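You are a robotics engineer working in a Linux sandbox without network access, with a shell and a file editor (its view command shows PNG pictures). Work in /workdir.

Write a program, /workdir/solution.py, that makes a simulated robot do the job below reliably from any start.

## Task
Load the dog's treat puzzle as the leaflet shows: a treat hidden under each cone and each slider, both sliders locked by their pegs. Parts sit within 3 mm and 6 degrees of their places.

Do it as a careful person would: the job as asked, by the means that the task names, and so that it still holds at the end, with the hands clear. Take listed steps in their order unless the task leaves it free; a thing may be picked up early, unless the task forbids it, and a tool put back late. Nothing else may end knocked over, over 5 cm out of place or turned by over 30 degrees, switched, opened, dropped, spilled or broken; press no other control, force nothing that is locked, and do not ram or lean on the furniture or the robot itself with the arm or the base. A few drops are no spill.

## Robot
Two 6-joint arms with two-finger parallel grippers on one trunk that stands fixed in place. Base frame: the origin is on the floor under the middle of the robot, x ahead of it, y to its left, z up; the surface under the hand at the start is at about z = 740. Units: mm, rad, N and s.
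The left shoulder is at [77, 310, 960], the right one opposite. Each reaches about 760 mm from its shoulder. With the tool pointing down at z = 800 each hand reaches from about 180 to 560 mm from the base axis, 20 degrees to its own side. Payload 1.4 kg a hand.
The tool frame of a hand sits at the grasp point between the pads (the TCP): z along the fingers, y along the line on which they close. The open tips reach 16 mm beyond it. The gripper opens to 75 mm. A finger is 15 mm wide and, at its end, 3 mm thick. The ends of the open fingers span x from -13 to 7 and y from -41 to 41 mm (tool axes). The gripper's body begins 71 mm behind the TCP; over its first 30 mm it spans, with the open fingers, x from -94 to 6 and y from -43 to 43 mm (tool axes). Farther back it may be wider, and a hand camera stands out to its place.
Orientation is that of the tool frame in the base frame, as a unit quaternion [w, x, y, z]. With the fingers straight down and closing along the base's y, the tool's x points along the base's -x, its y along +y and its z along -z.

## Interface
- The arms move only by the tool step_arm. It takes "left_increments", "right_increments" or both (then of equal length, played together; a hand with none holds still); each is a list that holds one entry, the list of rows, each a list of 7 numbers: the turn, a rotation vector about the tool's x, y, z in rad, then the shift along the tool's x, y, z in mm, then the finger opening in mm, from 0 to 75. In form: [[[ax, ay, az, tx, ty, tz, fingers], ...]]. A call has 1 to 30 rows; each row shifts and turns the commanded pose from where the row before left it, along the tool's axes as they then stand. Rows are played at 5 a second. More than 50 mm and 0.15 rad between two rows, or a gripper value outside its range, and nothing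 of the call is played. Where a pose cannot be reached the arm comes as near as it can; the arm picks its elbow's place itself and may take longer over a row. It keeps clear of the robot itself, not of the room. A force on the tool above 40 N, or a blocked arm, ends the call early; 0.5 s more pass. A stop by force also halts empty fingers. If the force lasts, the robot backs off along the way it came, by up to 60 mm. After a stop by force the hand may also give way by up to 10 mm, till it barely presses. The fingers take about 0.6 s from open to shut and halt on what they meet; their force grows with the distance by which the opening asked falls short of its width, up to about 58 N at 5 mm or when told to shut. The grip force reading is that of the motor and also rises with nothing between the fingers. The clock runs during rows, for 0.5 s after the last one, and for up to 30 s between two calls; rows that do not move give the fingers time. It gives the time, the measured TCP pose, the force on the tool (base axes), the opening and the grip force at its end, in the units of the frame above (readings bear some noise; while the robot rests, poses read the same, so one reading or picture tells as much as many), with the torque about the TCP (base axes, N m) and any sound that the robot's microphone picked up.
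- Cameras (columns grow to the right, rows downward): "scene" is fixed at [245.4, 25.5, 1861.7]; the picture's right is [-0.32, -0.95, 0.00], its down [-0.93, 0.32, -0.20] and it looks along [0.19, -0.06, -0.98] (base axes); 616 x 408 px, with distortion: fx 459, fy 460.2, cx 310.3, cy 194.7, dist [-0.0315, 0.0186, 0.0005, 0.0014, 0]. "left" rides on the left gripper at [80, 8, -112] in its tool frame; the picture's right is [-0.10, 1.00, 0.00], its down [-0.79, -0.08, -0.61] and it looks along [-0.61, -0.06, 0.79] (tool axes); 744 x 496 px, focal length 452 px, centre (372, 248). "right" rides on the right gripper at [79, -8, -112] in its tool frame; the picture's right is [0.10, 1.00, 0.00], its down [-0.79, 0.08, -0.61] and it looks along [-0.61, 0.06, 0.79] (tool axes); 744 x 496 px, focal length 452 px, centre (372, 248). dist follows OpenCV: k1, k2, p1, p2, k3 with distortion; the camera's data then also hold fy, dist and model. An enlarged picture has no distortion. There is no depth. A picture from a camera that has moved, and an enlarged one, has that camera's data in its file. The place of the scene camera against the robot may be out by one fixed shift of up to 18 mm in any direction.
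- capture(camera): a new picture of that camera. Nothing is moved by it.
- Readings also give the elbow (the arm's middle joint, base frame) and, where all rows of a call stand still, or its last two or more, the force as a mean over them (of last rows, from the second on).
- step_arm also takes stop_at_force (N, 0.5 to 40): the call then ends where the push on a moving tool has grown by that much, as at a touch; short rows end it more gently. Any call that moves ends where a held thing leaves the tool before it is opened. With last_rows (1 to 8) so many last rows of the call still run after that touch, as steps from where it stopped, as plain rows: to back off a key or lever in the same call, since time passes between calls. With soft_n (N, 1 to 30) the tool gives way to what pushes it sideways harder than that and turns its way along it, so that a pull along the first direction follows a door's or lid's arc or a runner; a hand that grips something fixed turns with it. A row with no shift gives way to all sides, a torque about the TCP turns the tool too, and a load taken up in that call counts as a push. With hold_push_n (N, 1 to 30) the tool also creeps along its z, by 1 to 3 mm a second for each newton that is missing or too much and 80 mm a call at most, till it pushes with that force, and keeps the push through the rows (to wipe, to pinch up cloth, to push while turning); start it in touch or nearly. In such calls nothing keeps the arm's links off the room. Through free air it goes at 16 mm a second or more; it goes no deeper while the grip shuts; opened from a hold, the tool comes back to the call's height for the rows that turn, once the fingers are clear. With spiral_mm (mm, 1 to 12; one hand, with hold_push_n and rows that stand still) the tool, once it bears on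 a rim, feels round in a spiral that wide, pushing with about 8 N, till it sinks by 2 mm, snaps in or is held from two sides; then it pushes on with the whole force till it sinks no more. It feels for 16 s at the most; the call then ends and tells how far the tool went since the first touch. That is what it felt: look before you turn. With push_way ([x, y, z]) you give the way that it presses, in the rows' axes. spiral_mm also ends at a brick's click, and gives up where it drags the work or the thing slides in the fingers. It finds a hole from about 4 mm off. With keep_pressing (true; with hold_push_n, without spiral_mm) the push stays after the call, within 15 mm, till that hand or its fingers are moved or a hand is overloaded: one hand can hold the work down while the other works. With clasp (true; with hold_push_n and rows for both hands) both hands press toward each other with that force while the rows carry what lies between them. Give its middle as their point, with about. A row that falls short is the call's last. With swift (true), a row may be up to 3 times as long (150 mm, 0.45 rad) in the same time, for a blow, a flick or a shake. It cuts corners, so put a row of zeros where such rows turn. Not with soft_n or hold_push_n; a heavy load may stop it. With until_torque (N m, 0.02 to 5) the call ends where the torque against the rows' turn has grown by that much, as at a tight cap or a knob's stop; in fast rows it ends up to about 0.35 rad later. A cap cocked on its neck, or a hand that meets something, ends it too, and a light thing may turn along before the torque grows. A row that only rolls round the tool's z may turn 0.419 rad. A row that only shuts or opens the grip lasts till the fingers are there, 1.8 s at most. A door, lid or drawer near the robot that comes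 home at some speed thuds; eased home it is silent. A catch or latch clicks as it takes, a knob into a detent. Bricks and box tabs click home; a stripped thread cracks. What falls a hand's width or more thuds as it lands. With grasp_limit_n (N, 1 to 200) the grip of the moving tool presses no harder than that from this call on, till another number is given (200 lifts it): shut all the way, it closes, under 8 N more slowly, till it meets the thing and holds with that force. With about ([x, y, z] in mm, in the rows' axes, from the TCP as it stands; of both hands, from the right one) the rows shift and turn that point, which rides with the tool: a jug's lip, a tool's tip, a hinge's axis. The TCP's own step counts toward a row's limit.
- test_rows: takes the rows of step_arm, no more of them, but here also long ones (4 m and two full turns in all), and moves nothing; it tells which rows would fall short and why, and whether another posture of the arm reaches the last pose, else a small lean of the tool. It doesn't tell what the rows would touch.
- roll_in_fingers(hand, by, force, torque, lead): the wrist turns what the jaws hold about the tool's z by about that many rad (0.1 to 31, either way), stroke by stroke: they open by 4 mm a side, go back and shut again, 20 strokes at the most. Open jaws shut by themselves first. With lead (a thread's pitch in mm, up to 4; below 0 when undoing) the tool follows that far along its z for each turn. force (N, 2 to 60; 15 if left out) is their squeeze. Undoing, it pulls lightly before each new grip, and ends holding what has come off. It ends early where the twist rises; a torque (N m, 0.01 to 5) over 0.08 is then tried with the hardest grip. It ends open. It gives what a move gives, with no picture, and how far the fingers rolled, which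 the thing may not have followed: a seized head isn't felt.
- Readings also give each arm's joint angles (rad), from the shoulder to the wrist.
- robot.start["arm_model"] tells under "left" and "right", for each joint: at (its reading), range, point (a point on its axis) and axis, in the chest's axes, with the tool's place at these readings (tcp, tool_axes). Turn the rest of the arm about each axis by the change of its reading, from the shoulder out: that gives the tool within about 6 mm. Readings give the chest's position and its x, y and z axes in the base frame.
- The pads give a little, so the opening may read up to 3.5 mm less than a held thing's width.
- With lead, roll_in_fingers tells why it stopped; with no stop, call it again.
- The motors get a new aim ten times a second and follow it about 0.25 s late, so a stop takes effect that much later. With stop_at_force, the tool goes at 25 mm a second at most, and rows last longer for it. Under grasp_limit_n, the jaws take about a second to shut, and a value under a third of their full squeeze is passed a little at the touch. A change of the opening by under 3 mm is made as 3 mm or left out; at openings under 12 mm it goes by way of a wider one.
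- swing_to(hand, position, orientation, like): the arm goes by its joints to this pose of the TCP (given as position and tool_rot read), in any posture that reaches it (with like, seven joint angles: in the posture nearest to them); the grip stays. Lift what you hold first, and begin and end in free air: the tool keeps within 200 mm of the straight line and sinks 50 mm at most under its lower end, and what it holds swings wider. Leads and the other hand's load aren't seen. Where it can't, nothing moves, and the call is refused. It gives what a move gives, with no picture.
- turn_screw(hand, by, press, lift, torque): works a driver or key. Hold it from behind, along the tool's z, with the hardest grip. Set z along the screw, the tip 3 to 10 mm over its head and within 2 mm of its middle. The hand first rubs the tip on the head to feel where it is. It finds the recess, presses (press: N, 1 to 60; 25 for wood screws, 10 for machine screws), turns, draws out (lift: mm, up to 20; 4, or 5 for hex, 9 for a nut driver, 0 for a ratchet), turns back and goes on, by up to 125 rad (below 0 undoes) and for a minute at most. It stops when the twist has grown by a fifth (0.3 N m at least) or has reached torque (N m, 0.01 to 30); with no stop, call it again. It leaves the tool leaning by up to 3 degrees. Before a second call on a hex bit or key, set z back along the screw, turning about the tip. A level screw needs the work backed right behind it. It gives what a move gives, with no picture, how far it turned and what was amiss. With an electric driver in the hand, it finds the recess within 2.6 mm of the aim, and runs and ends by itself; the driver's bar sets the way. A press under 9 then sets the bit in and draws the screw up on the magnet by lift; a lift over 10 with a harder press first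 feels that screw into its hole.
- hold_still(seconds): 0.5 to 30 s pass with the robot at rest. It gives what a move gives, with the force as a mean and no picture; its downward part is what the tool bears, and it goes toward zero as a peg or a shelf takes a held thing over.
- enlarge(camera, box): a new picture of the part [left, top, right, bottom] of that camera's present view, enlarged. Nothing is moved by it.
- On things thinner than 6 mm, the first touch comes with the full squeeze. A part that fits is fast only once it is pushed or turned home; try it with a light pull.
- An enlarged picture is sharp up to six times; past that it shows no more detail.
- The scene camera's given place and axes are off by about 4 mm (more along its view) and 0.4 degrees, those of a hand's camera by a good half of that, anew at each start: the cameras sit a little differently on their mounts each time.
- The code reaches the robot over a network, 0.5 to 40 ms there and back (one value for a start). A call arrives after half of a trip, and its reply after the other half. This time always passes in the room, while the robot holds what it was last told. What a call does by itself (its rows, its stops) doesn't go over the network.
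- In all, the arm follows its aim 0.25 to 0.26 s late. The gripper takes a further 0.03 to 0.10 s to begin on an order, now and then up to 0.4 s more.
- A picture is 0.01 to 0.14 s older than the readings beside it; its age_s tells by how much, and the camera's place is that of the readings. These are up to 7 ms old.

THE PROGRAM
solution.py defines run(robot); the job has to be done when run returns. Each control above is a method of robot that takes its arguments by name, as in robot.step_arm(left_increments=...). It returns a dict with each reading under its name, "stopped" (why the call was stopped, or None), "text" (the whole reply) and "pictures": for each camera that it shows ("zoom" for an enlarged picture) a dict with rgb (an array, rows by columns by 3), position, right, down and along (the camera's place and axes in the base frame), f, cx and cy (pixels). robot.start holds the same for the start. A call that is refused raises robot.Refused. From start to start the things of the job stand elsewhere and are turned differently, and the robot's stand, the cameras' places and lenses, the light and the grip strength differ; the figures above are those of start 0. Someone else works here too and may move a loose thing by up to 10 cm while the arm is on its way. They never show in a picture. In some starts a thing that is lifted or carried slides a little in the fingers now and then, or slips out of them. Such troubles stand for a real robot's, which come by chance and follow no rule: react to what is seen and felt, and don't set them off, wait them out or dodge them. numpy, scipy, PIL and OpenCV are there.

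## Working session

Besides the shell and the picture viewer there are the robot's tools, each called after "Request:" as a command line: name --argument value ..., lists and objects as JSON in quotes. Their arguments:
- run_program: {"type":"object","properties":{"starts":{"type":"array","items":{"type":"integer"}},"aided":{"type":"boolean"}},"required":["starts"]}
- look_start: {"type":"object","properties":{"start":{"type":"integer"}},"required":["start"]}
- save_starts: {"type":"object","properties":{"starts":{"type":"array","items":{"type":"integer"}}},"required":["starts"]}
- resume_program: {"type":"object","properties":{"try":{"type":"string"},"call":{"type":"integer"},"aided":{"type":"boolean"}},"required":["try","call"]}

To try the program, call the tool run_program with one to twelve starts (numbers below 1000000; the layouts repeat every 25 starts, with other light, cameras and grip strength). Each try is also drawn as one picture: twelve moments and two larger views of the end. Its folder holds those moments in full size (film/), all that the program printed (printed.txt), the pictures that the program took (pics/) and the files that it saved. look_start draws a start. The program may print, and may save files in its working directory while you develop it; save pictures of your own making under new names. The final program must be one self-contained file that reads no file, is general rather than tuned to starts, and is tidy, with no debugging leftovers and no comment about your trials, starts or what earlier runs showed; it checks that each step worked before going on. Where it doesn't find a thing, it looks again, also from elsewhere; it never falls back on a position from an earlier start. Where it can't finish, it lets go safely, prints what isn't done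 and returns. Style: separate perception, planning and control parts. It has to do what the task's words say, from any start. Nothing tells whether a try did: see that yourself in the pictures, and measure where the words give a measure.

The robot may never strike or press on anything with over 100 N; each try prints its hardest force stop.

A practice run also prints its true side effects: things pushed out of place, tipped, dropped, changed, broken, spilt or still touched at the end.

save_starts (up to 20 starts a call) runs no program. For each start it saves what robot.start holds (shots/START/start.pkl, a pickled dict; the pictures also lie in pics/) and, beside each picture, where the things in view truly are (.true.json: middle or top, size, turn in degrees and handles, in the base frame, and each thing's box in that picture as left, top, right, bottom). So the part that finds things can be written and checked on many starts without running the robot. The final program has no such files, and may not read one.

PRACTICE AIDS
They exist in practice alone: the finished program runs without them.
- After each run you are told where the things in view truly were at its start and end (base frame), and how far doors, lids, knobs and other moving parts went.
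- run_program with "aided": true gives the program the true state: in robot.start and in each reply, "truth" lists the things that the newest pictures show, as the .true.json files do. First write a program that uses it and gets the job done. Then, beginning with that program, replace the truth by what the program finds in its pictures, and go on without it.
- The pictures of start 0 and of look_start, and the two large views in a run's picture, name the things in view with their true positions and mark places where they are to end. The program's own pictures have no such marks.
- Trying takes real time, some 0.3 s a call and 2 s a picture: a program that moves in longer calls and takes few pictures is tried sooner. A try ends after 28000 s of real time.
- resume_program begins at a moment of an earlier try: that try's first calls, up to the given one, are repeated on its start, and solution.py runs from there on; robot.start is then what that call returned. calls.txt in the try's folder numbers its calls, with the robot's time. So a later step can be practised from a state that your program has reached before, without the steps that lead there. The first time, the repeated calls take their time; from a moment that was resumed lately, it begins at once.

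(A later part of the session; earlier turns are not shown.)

```bash
cd /workdir/dev; cat src/00_head.py src/10_geometry.py src/20_models.py
```

```text
"""Loads the treat puzzle in the leaflet's order: treats, sliders, pegs, cones.

The file has five parts: geometry, models, perception, planning and control.
Lengths are in mm, angles in rad, and poses are 4 x 4 matrices.
"""
import copy
import itertools
from collections import Counter
from contextlib import suppress
from dataclasses import dataclass
from functools import partial

import cv2
import numpy as np
from scipy.ndimage import binary_fill_holes
from scipy.optimize import least_squares, linear_sum_assignment
from scipy.spatial import ConvexHull
from scipy.spatial.transform import Rotation

TABLE = 740.0
TABLE_NEAR, TABLE_FAR, TABLE_HALF_WIDTH = 130.0, 840.0, 590.0
SIDE = {"left": 1, "right": -1}
X, Y, Z = 0, 1, 2
UP = np.array([0.0, 0.0, 1.0])


class Setback(Exception):
    """A step did not go as planned; the scene has to be looked at again."""


class Slip(Setback):
    """The held part has shifted in the fingers, and its new pose is known."""


# ---------------------------------------------------------------- geometry

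def turned(axis, angle):
    angle = np.asarray(angle, float)
    i, j = (axis + 1) % 3, (axis + 2) % 3
    pose = np.zeros(angle.shape + (4, 4))
    pose[..., axis, axis] = pose[..., 3, 3] = 1
    pose[..., i, i] = pose[..., j, j] = np.cos(angle)
    pose[..., j, i], pose[..., i, j] = np.sin(angle), -np.sin(angle)
    return pose


def moved(x, y, z):
    shift = np.stack(np.broadcast_arrays(x, y, z), -1)
    pose = np.tile(np.eye(4), shift.shape[:-1] + (1, 1))
    pose[..., :3, 3] = shift
    return pose


def raised(pose, height):
    return moved(0, 0, height) @ pose


def nudged(pose, change):
    """The pose turned about its own origin and shifted, both in world axes."""
    result = pose.copy()
    result[:3, :3] = Rotation.from_rotvec(change[:3]).as_matrix() @ pose[:3, :3]
    result[:3, 3] += change[3:]
    return result


def change_between(start, goal):
    turn = Rotation.from_matrix(goal[:3, :3] @ start[:3, :3].T).as_rotvec()
    return np.concatenate([turn, goal[:3, 3] - start[:3, 3]])


def straight(start, goal, count=12):
    change = change_between(start, goal)
    return np.array([nudged(start, change * share) for share in np.linspace(0, 1, count)])


def apply(pose, points):
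    return np.asarray(points, float) @ np.swapaxes(pose[..., :3, :3], -1, -2) + pose[..., None, :3, 3]


def inverse(pose):
    return np.linalg.inv(pose)


def length(vectors):
    return np.linalg.norm(vectors, axis=-1)


def unit(vectors):
    return vectors / (length(vectors)[..., None] + 1e-12)


def wrapped(angle, period=2 * np.pi):
    return (angle + period / 2) % period - period / 2


def heading(pose):
    return np.arctan2(pose[..., 1, 0] - pose[..., 0, 1], pose[..., 0, 0] + pose[..., 1, 1])


def bearing(tool):
    """The level direction in which a tool faces, square to its closing line."""
    return np.arctan2(-tool[..., 0, 1], tool[..., 1, 1])


def tool_tilt(tool):
    return np.arctan2(-tool[..., 2, 0], -tool[..., 2, 2])


def lean(pose):
    return np.arccos(np.clip(pose[..., 2, 2], -1, 1))


def on_table(x, y, yaw):
    return moved(x, y, TABLE) @ turned(Z, yaw)


def pointing(yaw, tilt):
    """Tool orientation with a level closing line and the fingers tilted from straight down towards yaw."""
    return turned(Z, yaw) @ turned(Y, np.pi - np.asarray(tilt))


def circle(radius, height, count):
    angle = np.arange(count) * 2 * np.pi / count
    return np.stack([radius * np.cos(angle), radius * np.sin(angle), np.full(count, height)], 1)


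def along(start, end, spacing):
    count = max(1, round(length(np.subtract(end, start)) / spacing))
    return np.asarray(start) + np.outer((np.arange(count) + 0.5) / count, np.subtract(end, start))


def grid(*axes):
    return np.array(list(itertools.product(*axes)), float)


# ---------------------------------------------------------------- models: the robot

UPPER_ARM, FOREARM, ELBOW_KINK = 264.0, np.hypot(60, 245), np.arctan2(60, 245)
JOINT_LOW = np.array([-2.5, -1.5, ELBOW_KINK, -1.53, -1.53, -2.06])
JOINT_HIGH = np.array([2.5, 2.0, 3.0, 1.53, 1.53, 2.06])
TIP, TIP_ROUNDING = 16.0, 0.55
WIDE_OPEN = 75.0
CAMERA = moved(80, 0, -112) @ turned(Y, -0.657)


def shoulder(hand):
    return np.array([60.0, 300.0 * SIDE[hand], 960.0])


def link_poses(hand, q):
    """Poses of the shoulder, the elbow, the wrist and the tool."""
    q = np.moveaxis(q, -1, 0)
    upper = moved(*shoulder(hand)) @ turned(Z, q[0]) @ moved(20, 0, 0) @ turned(Y, q[1])
    elbow = upper @ moved(0, 0, UPPER_ARM) @ turned(Y, q[2])
    wrist = elbow @ moved(-60, 0, 245) @ turned(Y, q[3])
    tool = wrist @ moved(0, 0, 74) @ turned(X, q[4]) @ turned(Z, q[5]) @ moved(44, 0, 166.3)
    return upper, elbow, wrist, tool


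def tool_pose(hand, q):
    return link_poses(hand, q)[-1]


def joint_angles(hand, tool):
    """Inverse kinematics; a pose beyond reach comes out with a straight elbow."""
    wrist = (tool @ moved(-44, 0, -166.3))[..., :3, 3] - shoulder(hand)
    swing = np.arctan2(wrist[..., 1], wrist[..., 0])
    rest = turned(Z, -swing) @ tool
    pitch = np.arctan2(rest[..., 0, 2], rest[..., 2, 2]) % (2 * np.pi)
    out = length(wrist[..., :2]) - 20 - 74 * np.sin(pitch)
    up = wrist[..., 2] - 74 * np.cos(pitch)
    bend = np.arccos(np.clip((out ** 2 + up ** 2 - UPPER_ARM ** 2 - FOREARM ** 2) / (2 * UPPER_ARM * FOREARM), -1, 1))
    lift = np.arctan2(out, up) - np.arctan2(FOREARM * np.sin(bend), UPPER_ARM + FOREARM * np.cos(bend))
    elbow = bend + ELBOW_KINK
    return np.stack([swing, lift, elbow, pitch - lift - elbow, -np.arcsin(np.clip(rest[..., 1, 2], -1, 1)),
                     np.arctan2(rest[..., 1, 0], rest[..., 1, 1])], -1)


def finger_corners(opening, side, depth):
    """Corners of one finger's cross-section at this depth behind its tip, in the tool frame."""
    thickness = np.interp(depth, (0, 16, 71), (3, 5, 22))
    return grid([-6.5 - 0.9 * depth, 5.5 + 0.03 * depth], side * (opening / 2 + np.array([0, thickness])), [TIP - depth])


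def finger_points(opening, depths):
    sections = [finger_corners(opening, side, depth) for side in (1, -1) for depth in depths]
    return np.vstack(sections + [(section[:2] + section[2:]) / 2 for section in sections])


def body_points(hand, opening):
    """Points on the fingers' roots, the gripper's body and the camera, in the tool frame."""
    body = grid([-94, -45, 8], [-45, -15, 15, 45], [-58, -100])
    camera = grid([0], np.array([-11, 11]) + 8 * SIDE[hand], [0])
    outline = [(101.5, 0, -123), (89, 0, -107), (73, 0, -120), (50, 0, -116), (25, 0, -116)]
    motor = grid([-75, -13], [-25, 25], [-140, -190, -240])
    return np.vstack([finger_points(opening, (27, 40, 55, 71)), body, motor] + [camera + spot for spot in outline])


def in_sight(points):
    """Which of these points, given in the tool frame, the hand's camera sees past the open fingers."""
    up, side, ahead = np.moveaxis(apply(inverse(CAMERA), points), -1, 0)
    past_fingers = (up > 0.12 * ahead) | (np.abs(side) < 0.2 * ahead) & (up > -0.3 * ahead)
    return (np.abs(side) < 0.75 * ahead) & (up < 0.5 * ahead) & past_fingers


def arm_pieces(hand, q):
    """Convex pieces that hold the whole arm, with a margin."""
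    upper, elbow, wrist, tool = link_poses(hand, q)
    ball = 62 * unit(grid(*[(-1, 0, 1)] * 3))
    joints = [upper[:3, 3], elbow[:3, 3], apply(elbow, [(-60, 0, 0)])[0], wrist[:3, 3], apply(tool, [(-44, 0, -150)])[0]]
    gripper = apply(tool, np.vstack([body_points(hand, WIDE_OPEN), tip_points(WIDE_OPEN)]))
    return [np.vstack([a + ball, b + ball]) for a, b in zip(joints, joints[1:])] + [np.vstack(gripper[:, None] + ball / 5)]


def by_faces(pose):
    """Whether a part, given in the tool frame, has its axis along the closing line."""
    return abs(pose[1, 2]) > 0.7


def between_fingers(shape, pose):
    """A part's pose in the tool frame once the pads have closed on it: square to them and midway between them."""
    axis = pose[:3, 2]
    squared = unit(axis * ((0, 1, 0) if by_faces(pose) else (1, 0, 1)))
    centred = nudged(pose @ shape.middle, [*np.cross(axis, squared), 0, 0, 0])
    centred[1, 3] = 0
    return centred @ inverse(shape.middle)


def tip_points(opening):
    return finger_points(opening, (0, 4, 8, 12, 17))


# ---------------------------------------------------------------- models: the puzzle

class Round:
    """A solid of revolution, given by its (radius, height) profile from the bottom up."""

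    def __init__(self, *profile):
        self.radius, self.height = np.array(profile, float).T
        self.steps = [(a, b) for a, b in zip(profile, profile[1:]) if b[1] > a[1]]
        self.pieces = [np.vstack([circle(*a, 24), circle(*b, 24)]) for a, b in self.steps]

    def distance(self, points):
        """Roughly how far the points lie outside; below zero inside."""
        out, up = length(points[..., :2]), points[..., 2]
        return np.min([np.maximum(out - np.interp(up, (z0, z1), (r0, r1)), np.maximum(z0 - up, up - z1))
                       for (r0, z0), (r1, z1) in self.steps], 0)

    def edges(self, eye):
        rings = [circle(r, z, 48) for r, z in zip(self.radius, self.height)]
        points, ways = rings, [np.cross(UP, ring) for ring in rings]
        for (r0, z0), (r1, z1) in self.steps:
            cosine = (r0 + (r1 - r0) / (z1 - z0) * (eye[2] - z0)) / (length(eye[:2]) + 1e-9)
            if abs(cosine) < 1 and z1 - z0 > 3:
                for angle in np.arctan2(eye[1], eye[0]) + np.array([-1, 1]) * np.arccos(cosine):
                    start, end = apply(turned(Z, angle), [(r0, 0, z0), (r1, 0, z1)])
                    points.append(along(start, end, 2))
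                    ways.append(np.tile(end - start, (len(points[-1]), 1)))
        return np.vstack(points), unit(np.vstack(ways))


class Block:
    """A convex solid, given by its corners and by the pairs of points between which its edges run."""

    def __init__(self, corners, lines=(), spacing=2.0):
        self.pieces = [np.asarray(corners, float)]
        self.faces = np.unique(ConvexHull(corners).equations.round(5), axis=0)
        samples = [(point, end - start) for start, end in lines for point in along(start, end, spacing)]
        self.points, self.ways = np.reshape(samples, (-1, 2, 3)).swapaxes(0, 1)

    def distance(self, points):
        return np.max(points @ self.faces[:, :3].T + self.faces[:, 3], -1)

    def edges(self, eye):
        return self.points, unit(self.ways)


def plate(half_length, half_width, clip, thickness):
    outline = [(half_length, half_width - clip), (half_length - clip, half_width)]
    outline += [(-x, y) for x, y in outline[::-1]]
    outline += [(x, -y) for x, y in outline[::-1]]
    layers = [np.array([(x, y, z) for x, y in outline]) for z in (0, thickness)]
    return Block(np.vstack(layers), [line for layer in layers for line in zip(layer, np.roll(layer, 1, 0))])


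class Solids:
    """Several solids taken as one."""

    def __init__(self, solids):
        self.solids = solids
        self.pieces = [piece for solid in solids for piece in solid.pieces]

    def distance(self, points):
        return np.min([solid.distance(points) for solid in self.solids], 0)

    def edges(self, eye):
        """Points and directions of the edges that show from the eye."""
        points, ways = (np.vstack(column) for column in zip(*(solid.edges(eye) for solid in self.solids)))
        rays = points[:, None] + unit(eye - points)[:, None] * np.geomspace(0.5, 60, 16)[:, None]
        shown = self.distance(rays).min(1) > -0.02
        return points[shown], ways[shown]


class Shape(Solids):
    """A part, with its origin in the middle of its foot.

    Each of its `holds` is a width and how far above the foot the fingertips have to stay; the first is the usual one.
    Let go at a lean of up to `safe_lean` it falls back on its foot; `fallen` lists how it can lie otherwise.
    """

    def __init__(self, name, solids, holds, safe_lean, fallen):
        super().__init__(solids)
        self.name, self.holds = name, holds
        self.width, self.tip_height = holds[0]
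        self.safe_lean, self.fallen = safe_lean, np.array(fallen)
        self.corners = np.vstack(self.pieces)
        self.height = self.corners[:, 2].max()
        self.radius = length(self.corners[:, :2]).max()
        self.middle = moved(0, 0, self.height / 2)

    def grounded(self, poses, level=0.0):
        """These poses moved up or down until the part touches the level."""
        return raised(poses, level - apply(poses, self.corners)[..., 2].min(-1))

    def toppled(self, leans, count):
        """Poses on the level z = 0 with each of these leans, turned to so many headings."""
        headings = turned(Z, np.arange(count) * 2 * np.pi / count)
        return self.grounded((headings[:, None] @ leans).reshape(-1, 4, 4) @ inverse(self.middle))


TREAT = Shape("treat", [Round((12.4, 0), (13.9, 2), (13.9, 10), (12.4, 12), (5.5, 12))],
              holds=[(28, 5.1)], safe_lean=0.8, fallen=[turned(Y, np.pi / 2)])
SLIDER = Shape("slider", [plate(27.9, 21.7, 3, 6), Round((11, 6), (11, 30), (8, 33))],
               holds=[(22, 16.5), (56, -1.0), (43.5, -1.0)], safe_lean=0.75, fallen=[turned(Y, 2.184), turned(X, 1.99)])
PEG = Shape("peg", [Round((9, 0), (11, 2), (11, 30), (13.95, 33), (13.95, 47), (10, 51))],
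            holds=[(28, 30.0)], safe_lean=0.09, fallen=[turned(Y, 1.476)])
CONE = Shape("cone", [Round((22, 0), (23.9, 2), (23.9, 16), (13, 28), (13, 44), (9, 48))],
             holds=[(26, 29.5), (48, 4.0)], safe_lean=0.55, fallen=[turned(Y, 1.942), turned(Y, np.pi / 2)])
SHAPES = (TREAT, SLIDER, PEG, CONE)


def squeeze(shape, opening):
    """The stretch, in the tool frame, of a part that is held at this opening: only treats give."""
    return np.diag([1, np.interp(opening, (23.5, 27.7), (0.907, 1)) if shape is TREAT else 1, 1, 1])


@dataclass(eq=False)
class Thing:
    shape: Shape
    pose: np.ndarray

    @property
    def middle(self):
        return (self.pose @ self.shape.middle)[:3, 3]

    @property
    def upright(self):
        return lean(self.pose) < 0.1

    @property
    def on_board(self):
        return apply(self.pose, self.shape.corners)[:, 2].min() > TABLE + 6


class Board:
    """The puzzle board: x runs along its channels, and z = 0 is its underside."""
    HALF_LENGTH, HALF_WIDTH, TOP, LIP, SEAT, FLOOR = 160.0, 100.0, 33.0, 29.0, 22.0, 8.3
    CHANNEL_Y, CHANNEL_END, LIP_END, ENTRY_HALF, LIP_HALF = 50.0, 19.8, 100.1, 22.68, 17.62
    WELL_X, WELL_RADIUS, PEG_X, PEG_RADIUS = 48.0, 17.25, 90.0, 11.34
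    POCKET_X, POCKET_Y, POCKET_RADIUS = 95.0, -50.0, 24.25

    def __init__(self):
        self.outline = np.array([(x * self.HALF_LENGTH, y * self.HALF_WIDTH, self.TOP)
                                 for x, y in ((1, 1), (-1, 1), (-1, -1), (1, -1))])
        self.block = Solids([plate(self.HALF_LENGTH, self.HALF_WIDTH, 0.1, self.TOP)])
        groups = list(self._lines()) + list(self._rims())
        self.points, self.outward = (np.vstack([group[i] for group in groups]) for i in (0, 1))
        self.outer = np.concatenate([np.full(len(group[0]), group[2]) for group in groups])

    def _lines(self):
        top, middle, end = self.TOP, self.CHANNEL_Y, self.HALF_LENGTH
        entry, lip = self.ENTRY_HALF, self.LIP_HALF
        lines = [((end, -99, top), (end, middle - entry - 1, top), (1, 0), True),
                 ((end, middle + entry + 1, top), (end, 99, top), (1, 0), True),
                 ((end, middle - entry + 2, self.SEAT), (end, middle + entry - 2, self.SEAT), (1, 0), True),
                 ((self.CHANNEL_END, middle - lip + 1, top), (self.CHANNEL_END, middle + lip - 1, top), (1, 0), False)]
        for s in (1, -1):
            lines += [((0, s * self.HALF_WIDTH, top), (end - 1, s * self.HALF_WIDTH, top), (0, s), True),
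                      ((self.LIP_END + 1, middle + s * entry, top), (end - 1, middle + s * entry, top), (0, -s), False),
                      ((self.CHANNEL_END + 1, middle + s * lip, top), (self.LIP_END - 1, middle + s * lip, top),
                       (0, -s), False),
                      ((self.LIP_END, middle + s * (lip + 1), top), (self.LIP_END, middle + s * (entry - 1), top),
                       (1, 0), False)]
        for (start, stop, outward, outer), mirror in itertools.product(lines, ([1, 1, 1], [-1, 1, 1])):
            points = along(start, stop, 5 if outer else 3.5)
            yield points * mirror, np.tile((*outward, 0.0), (len(points), 1)) * mirror, outer

    def _rims(self):
        rims = [(s * self.POCKET_X, self.POCKET_Y, z, r) for s in (-1, 0, 1)
                for z, r in ((self.TOP, self.POCKET_RADIUS), (self.SEAT, self.WELL_RADIUS))]
        rims += [(s * x, self.CHANNEL_Y, self.SEAT, r) for s in (-1, 1)
                 for x, r in ((self.WELL_X, self.WELL_RADIUS), (self.PEG_X, self.PEG_RADIUS))]
        for x, y, z, radius in rims:
            rim = circle(radius, 0, round(1.8 * radius))
            yield rim + (x, y, z), -unit(rim), False

    def surface(self, points, margin=0.0):
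        """Height of the board under these points, with its walls moved out by the margin."""
        x, y = np.abs(points[..., 0]), points[..., 1]
        across = np.abs(y - self.CHANNEL_Y)
        pocket = np.hypot(np.minimum(x, np.abs(x - self.POCKET_X)), y - self.POCKET_Y) + margin
        channel = (x > self.CHANNEL_END + margin) & (
            across + margin < np.where(x > self.LIP_END + margin, self.ENTRY_HALF, self.LIP_HALF))
        hole = ((pocket < self.WELL_RADIUS) | (np.hypot(x - self.WELL_X, across) + margin < self.WELL_RADIUS)
                | (np.hypot(x - self.PEG_X, across) + margin < self.PEG_RADIUS))
        beside = (x > self.HALF_LENGTH + margin) | (np.abs(y) > self.HALF_WIDTH + margin)
        return np.select([beside, hole, channel | (pocket < self.POCKET_RADIUS)], [0, self.FLOOR, self.SEAT], self.TOP)

    def shown(self, points, eye):
        """Which of these points the board itself does not hide from the eye."""
        points = points + 0.6 * UP
        reach = np.clip((self.TOP - points[:, 2]) / np.maximum(eye[2] - points[:, 2], 1e-3), 0, 1)
        rays = points[:, None] + (eye - points)[:, None] * np.outer(reach, np.linspace(0, 1, 12))[..., None]
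        return np.all(self.surface(rays) <= np.maximum(rays[..., 2], 0), 1)


BOARD = Board()
PLATFORM = Block(grid([-150, 172], [-438, 438], [800, 860]))
RAILING = Block(grid([-400, 1200], [-1200, -TABLE_HALF_WIDTH - 5], [-100, 900]))
LEAFLET = Block([(x, y, z) for x, z in ((-2, 0), (136, 272), (195, 0)) for y in (-212, 212)])
LEAFLET_MARKS = {"cone": [(-87, 42), (-127, 42), (-167, 42), (63, 74), (30, 65), (-3, 57), (112, 124)],
                 "slider": [(-107, 85), (-148, 85)], "wood": [(-107, 60), (-147, 60), (-70, 30), (-185, 30)]}
LEAFLET_LEAN = np.radians(26.8)


@dataclass(eq=False)
class Slot:
    """A part's place on the board: where it is lowered past the rim, and where it ends."""
    name: str
    shape: Shape
    entry: np.ndarray
    home: np.ndarray
    rim: float
    cover: "Slot" = None


def puzzle_slots():
    def drop_in(name, shape, x, y, floor, rim, cover=None):
        return Slot(name, shape, moved(x, y, floor), moved(x, y, floor), rim, cover)

    b, slots = BOARD, []
    for number, s in enumerate((-1, 1), 1):
        slider = Slot(f"slider {number}", SLIDER, *(moved(s * x, b.CHANNEL_Y, b.SEAT) for x in (134, b.WELL_X)), b.TOP)
        slots += [drop_in(f"treat under {slider.name}", TREAT, s * b.WELL_X, b.CHANNEL_Y, b.FLOOR, b.TOP, slider),
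                  slider, drop_in(f"peg behind {slider.name}", PEG, s * b.PEG_X, b.CHANNEL_Y, b.FLOOR, b.SEAT)]
    for number, s in enumerate((-1, 0, 1), 1):
        cone = drop_in(f"cone {number}", CONE, s * b.POCKET_X, b.POCKET_Y, b.SEAT, b.TOP)
        slots += [drop_in(f"treat under {cone.name}", TREAT, s * b.POCKET_X, b.POCKET_Y, b.FLOOR, b.TOP, cone), cone]
    return slots


SLOTS = puzzle_slots()
```

```bash
cd /workdir/dev; cat src/30_perception.py
```

```text
# ---------------------------------------------------------------- perception: pictures

COLOURS = {"cone": (-20, 20, 0.3), "treat": (20, 48, 0.25), "wood": (46, 70, 0.17),
           "peg": (68, 95, 0.4), "slider": (-150, -100, 0.25)}


def camera_pose(picture):
    left, _, right = np.linalg.svd(np.stack([picture["right"], picture["down"], picture["along"]], 1))
    pose = moved(*picture["position"])
    pose[:3, :3] = left @ right
    return pose


def grown(mask, pixels):
    return cv2.dilate(mask.astype(np.uint8), cv2.getStructuringElement(cv2.MORPH_ELLIPSE, (2 * pixels + 1,) * 2)) > 0


def opened(mask, pixels):
    return grown(~grown(~mask, pixels), pixels)


def blobs(mask, least):
    count, labels, stats, _ = cv2.connectedComponentsWithStats(mask.astype(np.uint8))
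    return [labels == index for index in range(1, count) if stats[index, cv2.CC_STAT_AREA] >= least]


class Lens:
    """A pinhole camera at a pose in the world."""

    def __init__(self, picture, pose):
        self.pose, self.focal = pose, float(picture["f"])
        self.centre = np.array([picture["cx"], picture["cy"]]) - 0.5
        self.size = np.array(picture["rgb"].shape[1::-1])

    @property
    def eye(self):
        return self.pose[:3, 3]

    def local(self, points):
        return (points - self.eye) @ self.pose[:3, :3]

    def pixels(self, points):
        local = self.local(points)
        return local[..., :2] / np.maximum(local[..., 2:], 5) * self.focal + self.centre

    def rays(self, pixels):
        flat = (np.asarray(pixels, float) - self.centre) / self.focal
        return np.concatenate([flat, np.ones_like(flat[..., :1])], -1) @ self.pose[:3, :3].T

    def at_height(self, pixels, height):
        rays = self.rays(pixels)
        return self.eye + rays * ((height - self.eye[2]) / np.minimum(rays[..., 2:], -1e-3))

    def lookup(self, image, pixels, outside):
        column, row = np.moveaxis(np.rint(np.clip(pixels, -9, 9999)).astype(int), -1, 0)
        inside = (column >= 2) & (column < self.size[0] - 2) & (row >= 2) & (row < self.size[1] - 2)
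        return np.where(inside, image[row * inside, column * inside], outside)

    def silhouette(self, pieces, pose):
        """Mask of the convex pieces when they stand at this pose."""
        mask = np.zeros(self.size[::-1], np.uint8)
        for piece in pieces:
            corners = np.clip(self.pixels(self.in_front(apply(pose, piece))), -1e6, 1e6)
            if len(corners):
                cv2.fillConvexPoly(mask, cv2.convexHull(np.rint(corners * 8).astype(np.int32)), 1, shift=3)
        return mask > 0

    def in_front(self, corners):
        """Points that span as much of a convex piece as lies in front of the camera."""
        depth = self.local(corners)[:, 2] - 10
        near, far = depth < 0, depth >= 0
        share = depth[far, None] / (depth[far, None] - depth[near])
        cuts = corners[far, None] + share[..., None] * (corners[near] - corners[far, None])
        return np.vstack([corners[far], cuts.reshape(-1, 3)])


class View(Lens):
    """A white-balanced picture with its colour classes and a mask of what is covered."""

    def __init__(self, picture, pose, white):
        super().__init__(picture, pose)
        balanced = (picture["rgb"].astype(np.float32) + 3) * np.float32(white.mean() / white)
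        self.image = cv2.GaussianBlur(balanced, (0, 0), 0.9)
        red, green, blue = np.moveaxis(np.log(cv2.GaussianBlur(balanced, (0, 0), 1.2)), -1, 0)
        self.light = (red + green + blue) / 3
        self.warmth = red - blue
        self.saturation = np.hypot(red - green, green - blue)
        hue = np.degrees(np.arctan2(green - blue, red - green))
        self.colour = {name: (hue > low) & (hue < high) & (self.saturation > least)
                       for name, (low, high, least) in COLOURS.items()}
        glare = (picture["rgb"][..., 0] > 242) & (hue > 46) & (hue < 105) & (np.abs(self.saturation - 0.32) < 0.22)
        self.colour["peg"] = binary_fill_holes(self.colour["peg"] & ~glare)
        self.colour["wood"] |= glare & ~self.colour["peg"]
        self.covered = np.zeros(hue.shape, bool)
        self.board = None

    def shows(self, points):
        """Which of these points are not hidden by the board, if its pose in this view is known."""
        if self.board is None:
            return np.ones(len(points), bool)
        to_board = inverse(self.board)
        return BOARD.shown(apply(to_board, points), apply(to_board, [self.eye])[0])

    def profiles(self, pixels, normals, reach):
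        """Colours along short lines across the edges, at half-pixel steps."""
        steps = np.arange(-reach - 4, reach + 4.01, 0.5)
        lines = (pixels[:, None] + normals[:, None] * steps[:, None]).astype(np.float32)
        if not len(lines):
            return lines, np.zeros(lines.shape[:2] + (3,))
        colours = cv2.remap(self.image, lines[..., 0], lines[..., 1], cv2.INTER_CUBIC, borderMode=cv2.BORDER_REPLICATE)
        return lines, colours


def table_white(picture, pose, bare):
    """The colour of the table in this picture, at the spots that the test calls bare; None if too few show."""
    lens = Lens(picture, pose)
    pixels = grid(range(4, lens.size[0], 8), range(4, lens.size[1], 8)).astype(int)
    colours = cv2.blur(picture["rgb"], (5, 5))[pixels[:, 1], pixels[:, 0]] + 3.0
    colours = colours[bare(lens.at_height(pixels, TABLE)) & (colours.min(1) > 50) & (colours.max(1) < 250)]
    if len(colours) < 200:
        return None
    colours = colours[colours.mean(1) >= np.median(colours.mean(1))]
    return np.median(colours / colours.mean(1, keepdims=True), 0)


# ---------------------------------------------------------------- perception: fitting edges

@dataclass
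class Fit:
    pose: np.ndarray
    matched: int
    expected: int
    score: float

    @property
    def share(self):
        return self.matched / max(self.expected, 1)


def edge_normals(view, points, ways):
    pixels = view.pixels(points)
    tangent = unit(view.pixels(points + 0.1 * ways) - pixels)
    return pixels, np.stack([-tangent[:, 1], tangent[:, 0]], 1)


def strongest_peak(strength, allowed, reach, least):
    """Offset of the best peak on each profile, to a fraction of a pixel, and its strength (0 where there is none)."""
    offsets = np.linspace(-reach, reach, strength.shape[1])
    peak = np.zeros_like(allowed)
    peak[:, 1:-1] = (strength[:, 1:-1] >= strength[:, :-2]) & (strength[:, 1:-1] > strength[:, 2:])
    score = (allowed & peak & (strength > least)) * np.minimum(strength, 5 * least)
    score = score * np.exp(-0.5 * (offsets / (0.8 * reach)) ** 2)
    row, best = np.arange(len(score)), np.clip(score.argmax(1), 1, len(offsets) - 2)
    before, top, after = (strength[row, best + step] for step in (-1, 0, 1))
    offset = offsets[best] + 0.25 * (before - after) / np.minimum(before - 2 * top + after, -1e-6)
    return np.where(score[row, best] > 0, offset, 0), np.where(score[row, best] > 0, top, 0)


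def stiffness_of(doubt, yaw=0.0):
    """Inverse covariance for standard deviations of turns and shifts along level axes at this yaw."""
    axes = np.kron(np.eye(2), turned(Z, yaw)[:3, :3])
    return axes @ np.diag(np.asarray(doubt, float) ** -2) @ axes.T


def fit_edges(view, guess, match, reaches, stiffness, start=None):
    """Moves a pose until its edges lie on those of the picture.

    match(view, pose, reach) gives the edge points, their normals in the picture, the offsets found and their
    weights; stiffness is the inverse covariance of the guess, for turns and shifts in world axes.
    """
    pose = guess if start is None else start
    for reach in reaches:
        points, normals, offsets, weights = match(view, pose, reach)
        local = view.local(points)
        slope = np.column_stack([normals, -np.sum(normals * local[:, :2], 1) / local[:, 2]]) / local[:, 2:]
        slope = view.focal * slope @ view.pose[:3, :3].T
        jacobian = np.hstack([np.cross(points - pose[:3, 3], slope), slope])
        drift, change = change_between(guess, pose), np.zeros(6)
        for _ in range(4):
            trust = weights / (1 + ((offsets - jacobian @ change) / (0.25 * reach)) ** 2) ** 2 * (2 / reach) ** 2
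            information = jacobian.T @ (jacobian * trust[:, None]) + stiffness
            change = np.linalg.solve(information, jacobian.T @ (trust * offsets) - stiffness @ drift)
        pose = nudged(pose, change)
    misses = np.abs(offsets - jacobian @ change) / (0.5 * reach)
    return Fit(pose, int(np.sum((weights > 0) & (misses < 1))), len(misses), weights @ np.exp(-0.5 * misses ** 2))


def best_of(fits):
    return max(fits, key=lambda fit: fit.score)


def board_edges(view, pose):
    """The board's edges that should show: points, pixels, normals towards the lower side, and which are outer."""
    shown = BOARD.shown(BOARD.points, apply(inverse(pose), [view.eye])[0])
    points, outward = apply(pose, BOARD.points[shown]), BOARD.outward[shown] @ pose[:3, :3].T
    pixels, normals = edge_normals(view, points, np.cross(pose[:3, 2], outward))
    normals *= np.sign(np.sum(normals * (view.pixels(points + 0.2 * outward) - pixels), 1))[:, None]
    return points, pixels, normals, BOARD.outer[shown]


def off_board(view):
    """Where the picture shows a finger or a part, so that it tells nothing about the board."""
    parts = np.any([view.colour[name] for name in ("cone", "treat", "peg", "slider")], 0)
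    return grown(opened(parts, 2) | view.covered, 4)


def match_board(view, pose, reach, blocked):
    points, pixels, normals, outer = board_edges(view, pose)
    keep = ~view.lookup(blocked, pixels, True) & (view.local(points)[:, 2] > 20)
    points, pixels, normals, outer = points[keep], pixels[keep], normals[keep], outer[keep, None]
    lines, colours = view.profiles(pixels, normals, reach)
    light, warmth = colours.mean(2), colours[..., 0] - colours[..., 2]
    level = (light[:, 3:-13] + light[:, 13:-3]) / 2 + 8
    darker, paler = ((values[:, 6:-10] - values[:, 10:-6]) / level for values in (light, warmth))
    wood = view.lookup(view.colour["wood"], lines, False)
    allowed = ~view.lookup(blocked, lines[:, 8:-8], True) & wood[:, 3:-13] & (outer | wood[:, 13:-3])
    strength = np.where(outer, np.maximum(paler, darker * (paler > 0)), darker)
    offsets, found = strongest_peak(strength, allowed, reach, 0.035)
    return points, normals, offsets, (found > 0) * 1.0


def fit_board(view, guess, doubt, reaches=(12, 8, 6, 4, 3, 2, 2)):
    return fit_edges(view, guess, partial(match_board, blocked=off_board(view)), reaches, stiffness_of(doubt))


def refind_board(view, guess):
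    """Fits the board for a calibrated hand camera, from several starts within a few mm of the guess."""
    match, stiffness = partial(match_board, blocked=off_board(view)), stiffness_of([0.005] * 3 + [4, 4, 2.5])
    shifts = np.vstack([circle(0, 0, 1), circle(4, 2, 3), circle(-4, -2, 3)])
    return best_of(fit_edges(view, guess, match, (14, 10, 7, 5, 4, 3, 2, 2), stiffness, moved(*shift) @ guess)
                   for shift in shifts)


def search_board(view, guess):
    """A rough pose of the board for a hand camera that may point several degrees off."""
    usable, blocked = grown(view.colour["wood"], 2), off_board(view)
    distances = []
    for channel in (view.light, view.warmth):
        across, down = (cv2.Sobel(channel, cv2.CV_32F, *order) / -8 for order in ((1, 0), (0, 1)))
        strong, way = (np.hypot(across, down) > 0.022) & usable & ~blocked, np.arctan2(down, across)
        for sector in range(12):
            edges = strong & (np.cos(way - sector * np.pi / 6) > 0.9)
            distances.append(cv2.distanceTransform((~edges).astype(np.uint8), cv2.DIST_L2, 3))
    distances = np.array(distances)
    points, pixels, normals, outer = board_edges(view, guess)
    near = np.flatnonzero(np.all((pixels > -60) & (pixels < view.size + 60), 1))[::3]
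    layer = np.rint(np.arctan2(normals[near, 1], normals[near, 0]) / (np.pi / 6)).astype(int) % 12 + 12 * outer[near]
    random, scale = np.random.default_rng(0), np.array([0.05, 0.05, 0.04, 11, 11, 9])
    changes = random.normal(size=(4000, 6)) * scale
    for tolerance in (16, 12, 9, 7, 5, 4):
        turns = Rotation.from_rotvec(changes[:, :3]).as_matrix()
        seen = view.pixels(np.einsum("hij,nj->hni", turns, points[near] - view.eye) + view.eye + changes[:, None, 3:])
        column, row = np.moveaxis(np.clip(np.rint(seen).astype(int), 0, view.size - 1), -1, 0)
        score = np.where(view.lookup(blocked, seen, True), 0.3,
                         np.exp(-0.5 * (distances[layer, row, column] / tolerance) ** 2)).sum(1)
        best = changes[np.argsort(-score)[:40]]
        first, second, third = best[random.integers(0, 40, (3, 900))]
        changes = np.vstack([best, first + (second - third) / 2 + random.normal(size=(900, 6)) * scale * 0.03])
    return nudged(moved(*view.eye), best[0]) @ moved(*-view.eye) @ guess


def part_edges(view, shape, pose):
    """A part's edges that should show: points, pixels, normals (outwards on the outline), and which are outline."""
    points, ways = shape.edges(apply(inverse(pose), [view.eye])[0])
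    points = apply(pose, points)
    pixels, normals = edge_normals(view, points, ways @ pose[:3, :3].T)
    mask = view.silhouette(shape.pieces, pose)
    ahead, behind = (view.lookup(mask, pixels + step * normals, True) for step in (2.5, -2.5))
    normals[ahead & ~behind] *= -1
    keep = ~view.lookup(view.covered, pixels, True) & view.shows(points)
    return points[keep], pixels[keep], normals[keep], (ahead != behind)[keep]


def match_outline(view, pose, reach, shape, mask):
    points, pixels, normals, outline = part_edges(view, shape, pose)
    points, pixels, normals = points[outline], pixels[outline], normals[outline]
    lines, _ = view.profiles(pixels, normals, reach)
    inside, free = view.lookup(mask, lines, False) * 1.0, ~view.lookup(view.covered, lines, True)
    strength = sum(inside[:, 8 - k:-8 - k] - inside[:, 8 + k:-8 + k] for k in (1, 3, 5, 7)) / 4
    offsets, found = strongest_peak(strength, free[:, :-16] & free[:, 16:], reach, 0.5)
    return points, normals, offsets, (found > 0) * 1.0


def match_creases(view, pose, reach, shape):
    points, pixels, normals, _ = part_edges(view, shape, pose)
    lines, colours = view.profiles(pixels, normals, reach)
    free = ~view.lookup(view.covered, lines, True)
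    level = (colours[:, 3:-13] + colours[:, 13:-3]).mean(2) / 2 + 8
    strength = length(colours[:, 6:-10] - colours[:, 10:-6]) / level
    offsets, found = strongest_peak(strength, free[:, 4:-12] & free[:, 12:-4], reach, 0.04)
    return points, normals, offsets, np.minimum(found / 0.12, 1) ** 2


def part_mask(view, shape):
    mask = view.colour[shape.name]
    if shape is TREAT:
        top = opened(mask, 1)
        mask = mask | (view.colour["cone"] & (view.saturation < 0.7) & grown(top, int(view.focal / 25)))
    return opened(mask, 1) & ~view.covered


def fit_creases(view, shape, guess, stiffness, start):
    return fit_edges(view, guess, partial(match_creases, shape=shape), (6, 4, 3, 3, 3), stiffness, start)


def fit_part(view, shape, guess, stiffness, loyalty=1.0):
    """Fits a part by its outline, then by its creases at several distances; loyalty favours the guess."""
    scale = view.focal / view.local(guess[:3, 3])[2]
    reaches = [round(max(scale * mm, 5)) for mm in (8, 5, 3, 1.5, 1)]
    rough = fit_edges(view, guess, partial(match_outline, shape=shape, mask=part_mask(view, shape)), reaches, stiffness)
    refine = partial(fit_creases, view, shape, guess, stiffness)
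    nearer = unit(view.eye - apply(guess, [shape.height / 2 * UP])[0])
    kept = refine(guess)
    best = best_of([kept] + [refine(moved(*nearer * mm) @ rough.pose) for mm in (0, 1.5, 3, 4.5)])
    best = best_of([best] + [refine(moved(*nearer * mm) @ best.pose) for mm in (-2, -1, 1, 2)])
    return best if best.score > loyalty * kept.score else kept


def fit_from(view, shape, starts, stiffness, reaches, guess=None):
    """The best fit by creases alone from many starts; the reaches are in mm."""
    scale = view.focal / view.local(starts[0, :3, 3])[2]
    reaches = [round(max(scale * mm, 3)) for mm in (*reaches, 0, 0)]
    return best_of(fit_edges(view, start if guess is None else guess, partial(match_creases, shape=shape), reaches,
                             stiffness, start) for start in starts)


def fit_shaded(view, shape, guess, stiffness):
    """Fits a part whose colour does not show its outline."""
    shifts = np.vstack([circle(0, 0, 1), circle(2.5, 0, 6), circle(5, 0, 10)]) @ view.pose[:3, :3].T
    return fit_from(view, shape, moved(*shifts.T) @ guess, stiffness, (2.5, 2, 1.3, 0.8, 0.4), guess)


def fit_seated(view, slot, near):
    """Fits the part that sits level in a slot; a slider is sought in its channel about the pose `near`."""
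    shape, home = slot.shape, slot.home[:3, 3]
    if shape is SLIDER:
        places = np.unique(np.maximum(abs(near[0, 3]) + np.arange(-9, 10, 1.5), abs(home[0])))
        places = moved(np.sign(home[0]) * places, *home[1:]) @ turned(Z, np.pi * (near[0, 0] < 0))
    else:
        places = moved(*np.vstack([circle(0, 0, 1), circle(1.6, 0, 6), circle(3.2, 0, 12)]).T) @ slot.home
    stiffness = stiffness_of([0.003, 0.003, 0.02, 3, 0.7 if shape is SLIDER else 3, 0.15], heading(view.board))
    return fit_from(view, shape, view.board @ places, stiffness, (1.5, 1, 0.6, 0.3))


def fit_tipped(view, slot):
    """Fits a treat that stands on edge or leans in its well."""
    rests = TREAT.toppled(turned(Y, np.radians([45, 68, 90])), 24)
    places = np.concatenate([slot.home @ moved(*mm * unit(rests[:, :3, 2] * (1, 1, 0)).T) @ rests for mm in (-3, 0, 3)])
    return fit_from(view, TREAT, view.board @ places, stiffness_of([0.1, 0.1, 0.1, 2, 2, 0.5]), (2, 1.5, 1, 0.5))


def slide_onto(view, shape, guess, mask, reach=22):
    """The guess shifted across the line of sight onto a mask; its score counts the pixels hit less those missed."""
    scale = view.focal / view.local(Thing(shape, guess).middle)[2]
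    template, margin = view.silhouette(shape.pieces, guess), int(reach * scale)
    left, top, width, height = cv2.boundingRect(template.astype(np.uint8))
    if width * height < 50:
        return Fit(guess, 0, 0, 0.0)
    worth = np.pad(np.where(mask, 1, np.where(view.covered, 0, -0.5)).astype(np.float32), margin)
    score = cv2.matchTemplate(worth[top:top + height + 2 * margin, left:left + width + 2 * margin],
                              template[top:top + height, left:left + width].astype(np.float32), cv2.TM_CCORR)
    shift = (np.array(cv2.minMaxLoc(score)[3]) - margin) / scale
    pose = moved(*view.pose[:3, :2] @ shift) @ guess
    outline = view.silhouette(shape.pieces, pose)
    return Fit(pose, (outline & mask).sum(), max((outline & ~view.covered).sum(), 0.4 * outline.sum()), score.max())


def search_part(view, shape, guesses, stiffness):
    """Fits a part from those of many guesses that cover its colour best."""
    mask = part_mask(view, shape)
    slid = sorted((slide_onto(view, shape, guess, mask) for guess in guesses), key=lambda fit: fit.score)
    fits = [fit_part(view, shape, fit.pose, stiffness) for fit in slid[-6:]]
    return max(fits, key=lambda fit: fit.score * colour_match(view, shape, fit))


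def colour_match(view, shape, fit):
    """A weight for a fit that grows with how much of the part has the right colour."""
    return 0.4 + coverage(view, shape, fit.pose)


def coverage(view, shape, pose, shown=True):
    """How much of what the board lets show of a part (or of what it should hide) has the part's colour."""
    inner = apply(pose, shape.corners * (0.7, 0.7, 0.9))
    pixels = view.pixels(inner[view.shows(inner) == shown])
    pixels = pixels[~view.lookup(view.covered, pixels, True)]
    return view.lookup(part_mask(view, shape), pixels, False).mean() if len(pixels) > 12 else 0.0


def dark_end(view, pixel, reach, way):
    """The pixel at which the largest dark patch within reach of a pixel ends in this direction; None if none stands out."""
    rows, columns = np.mgrid[:view.size[1], :view.size[0]]
    near = np.hypot(columns - pixel[0], rows - pixel[1]) < reach
    dark, bright = np.percentile(view.light[near], (1.5, 80))
    patches = blobs(opened(view.light < np.log((np.exp(dark) + np.exp(bright)) / 2), 1) & near, 20)
    if bright - dark < 0.45 or not patches:
        return None
    patch = max(patches, key=np.sum)
    spots = np.column_stack([columns[patch], rows[patch]])
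    return spots[np.argsort(spots @ way)[-3:]].mean(0)


def fingertip_shift(view, tool, opening):
    """How far the camera sits from its given place, in the tool frame; None if the tips do not stand out."""
    tips = apply(tool, [(5.5, side * (opening / 2 + TIP_ROUNDING), TIP) for side in (1, -1)])
    pixels, found = view.pixels(tips), []
    across = unit(pixels[0] - pixels[1])
    for pixel, side in zip(pixels, (1, -1)):
        way = np.array([across[1], -across[0]]) * np.sign(across[0]) - 0.7 * side * across
        for reach in (view.focal / 10, view.focal / 22):
            pixel = dark_end(view, pixel, reach, way)
            if pixel is None:
                return None
        found.append(pixel)
    squares = [np.eye(3) - np.outer(ray, ray) for ray in unit(view.rays(found))]
    eye = np.linalg.solve(sum(squares), sum(square @ tip for square, tip in zip(squares, tips)))
    miss = max(length(square @ (tip - eye)) for square, tip in zip(squares, tips))
    return (eye - view.eye) @ tool[:3, :3] if miss < 0.5 and length(eye - view.eye) < 16 else None


def enlarged(robot, camera, lens, points):
    pixels = np.clip(lens.pixels(points), 0, lens.size)
    low, high = pixels.min(0), pixels.max(0)
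    half = lens.size / 2 * np.clip(np.max((high - low) / lens.size), 1 / 6, 1)
    middle = np.clip((low + high) / 2, half, lens.size - half)
    box = [int(round(value)) for value in (*(middle - half), *(middle + half))]
    return robot.enlarge(camera=camera, box=box)["pictures"]["zoom"]
```

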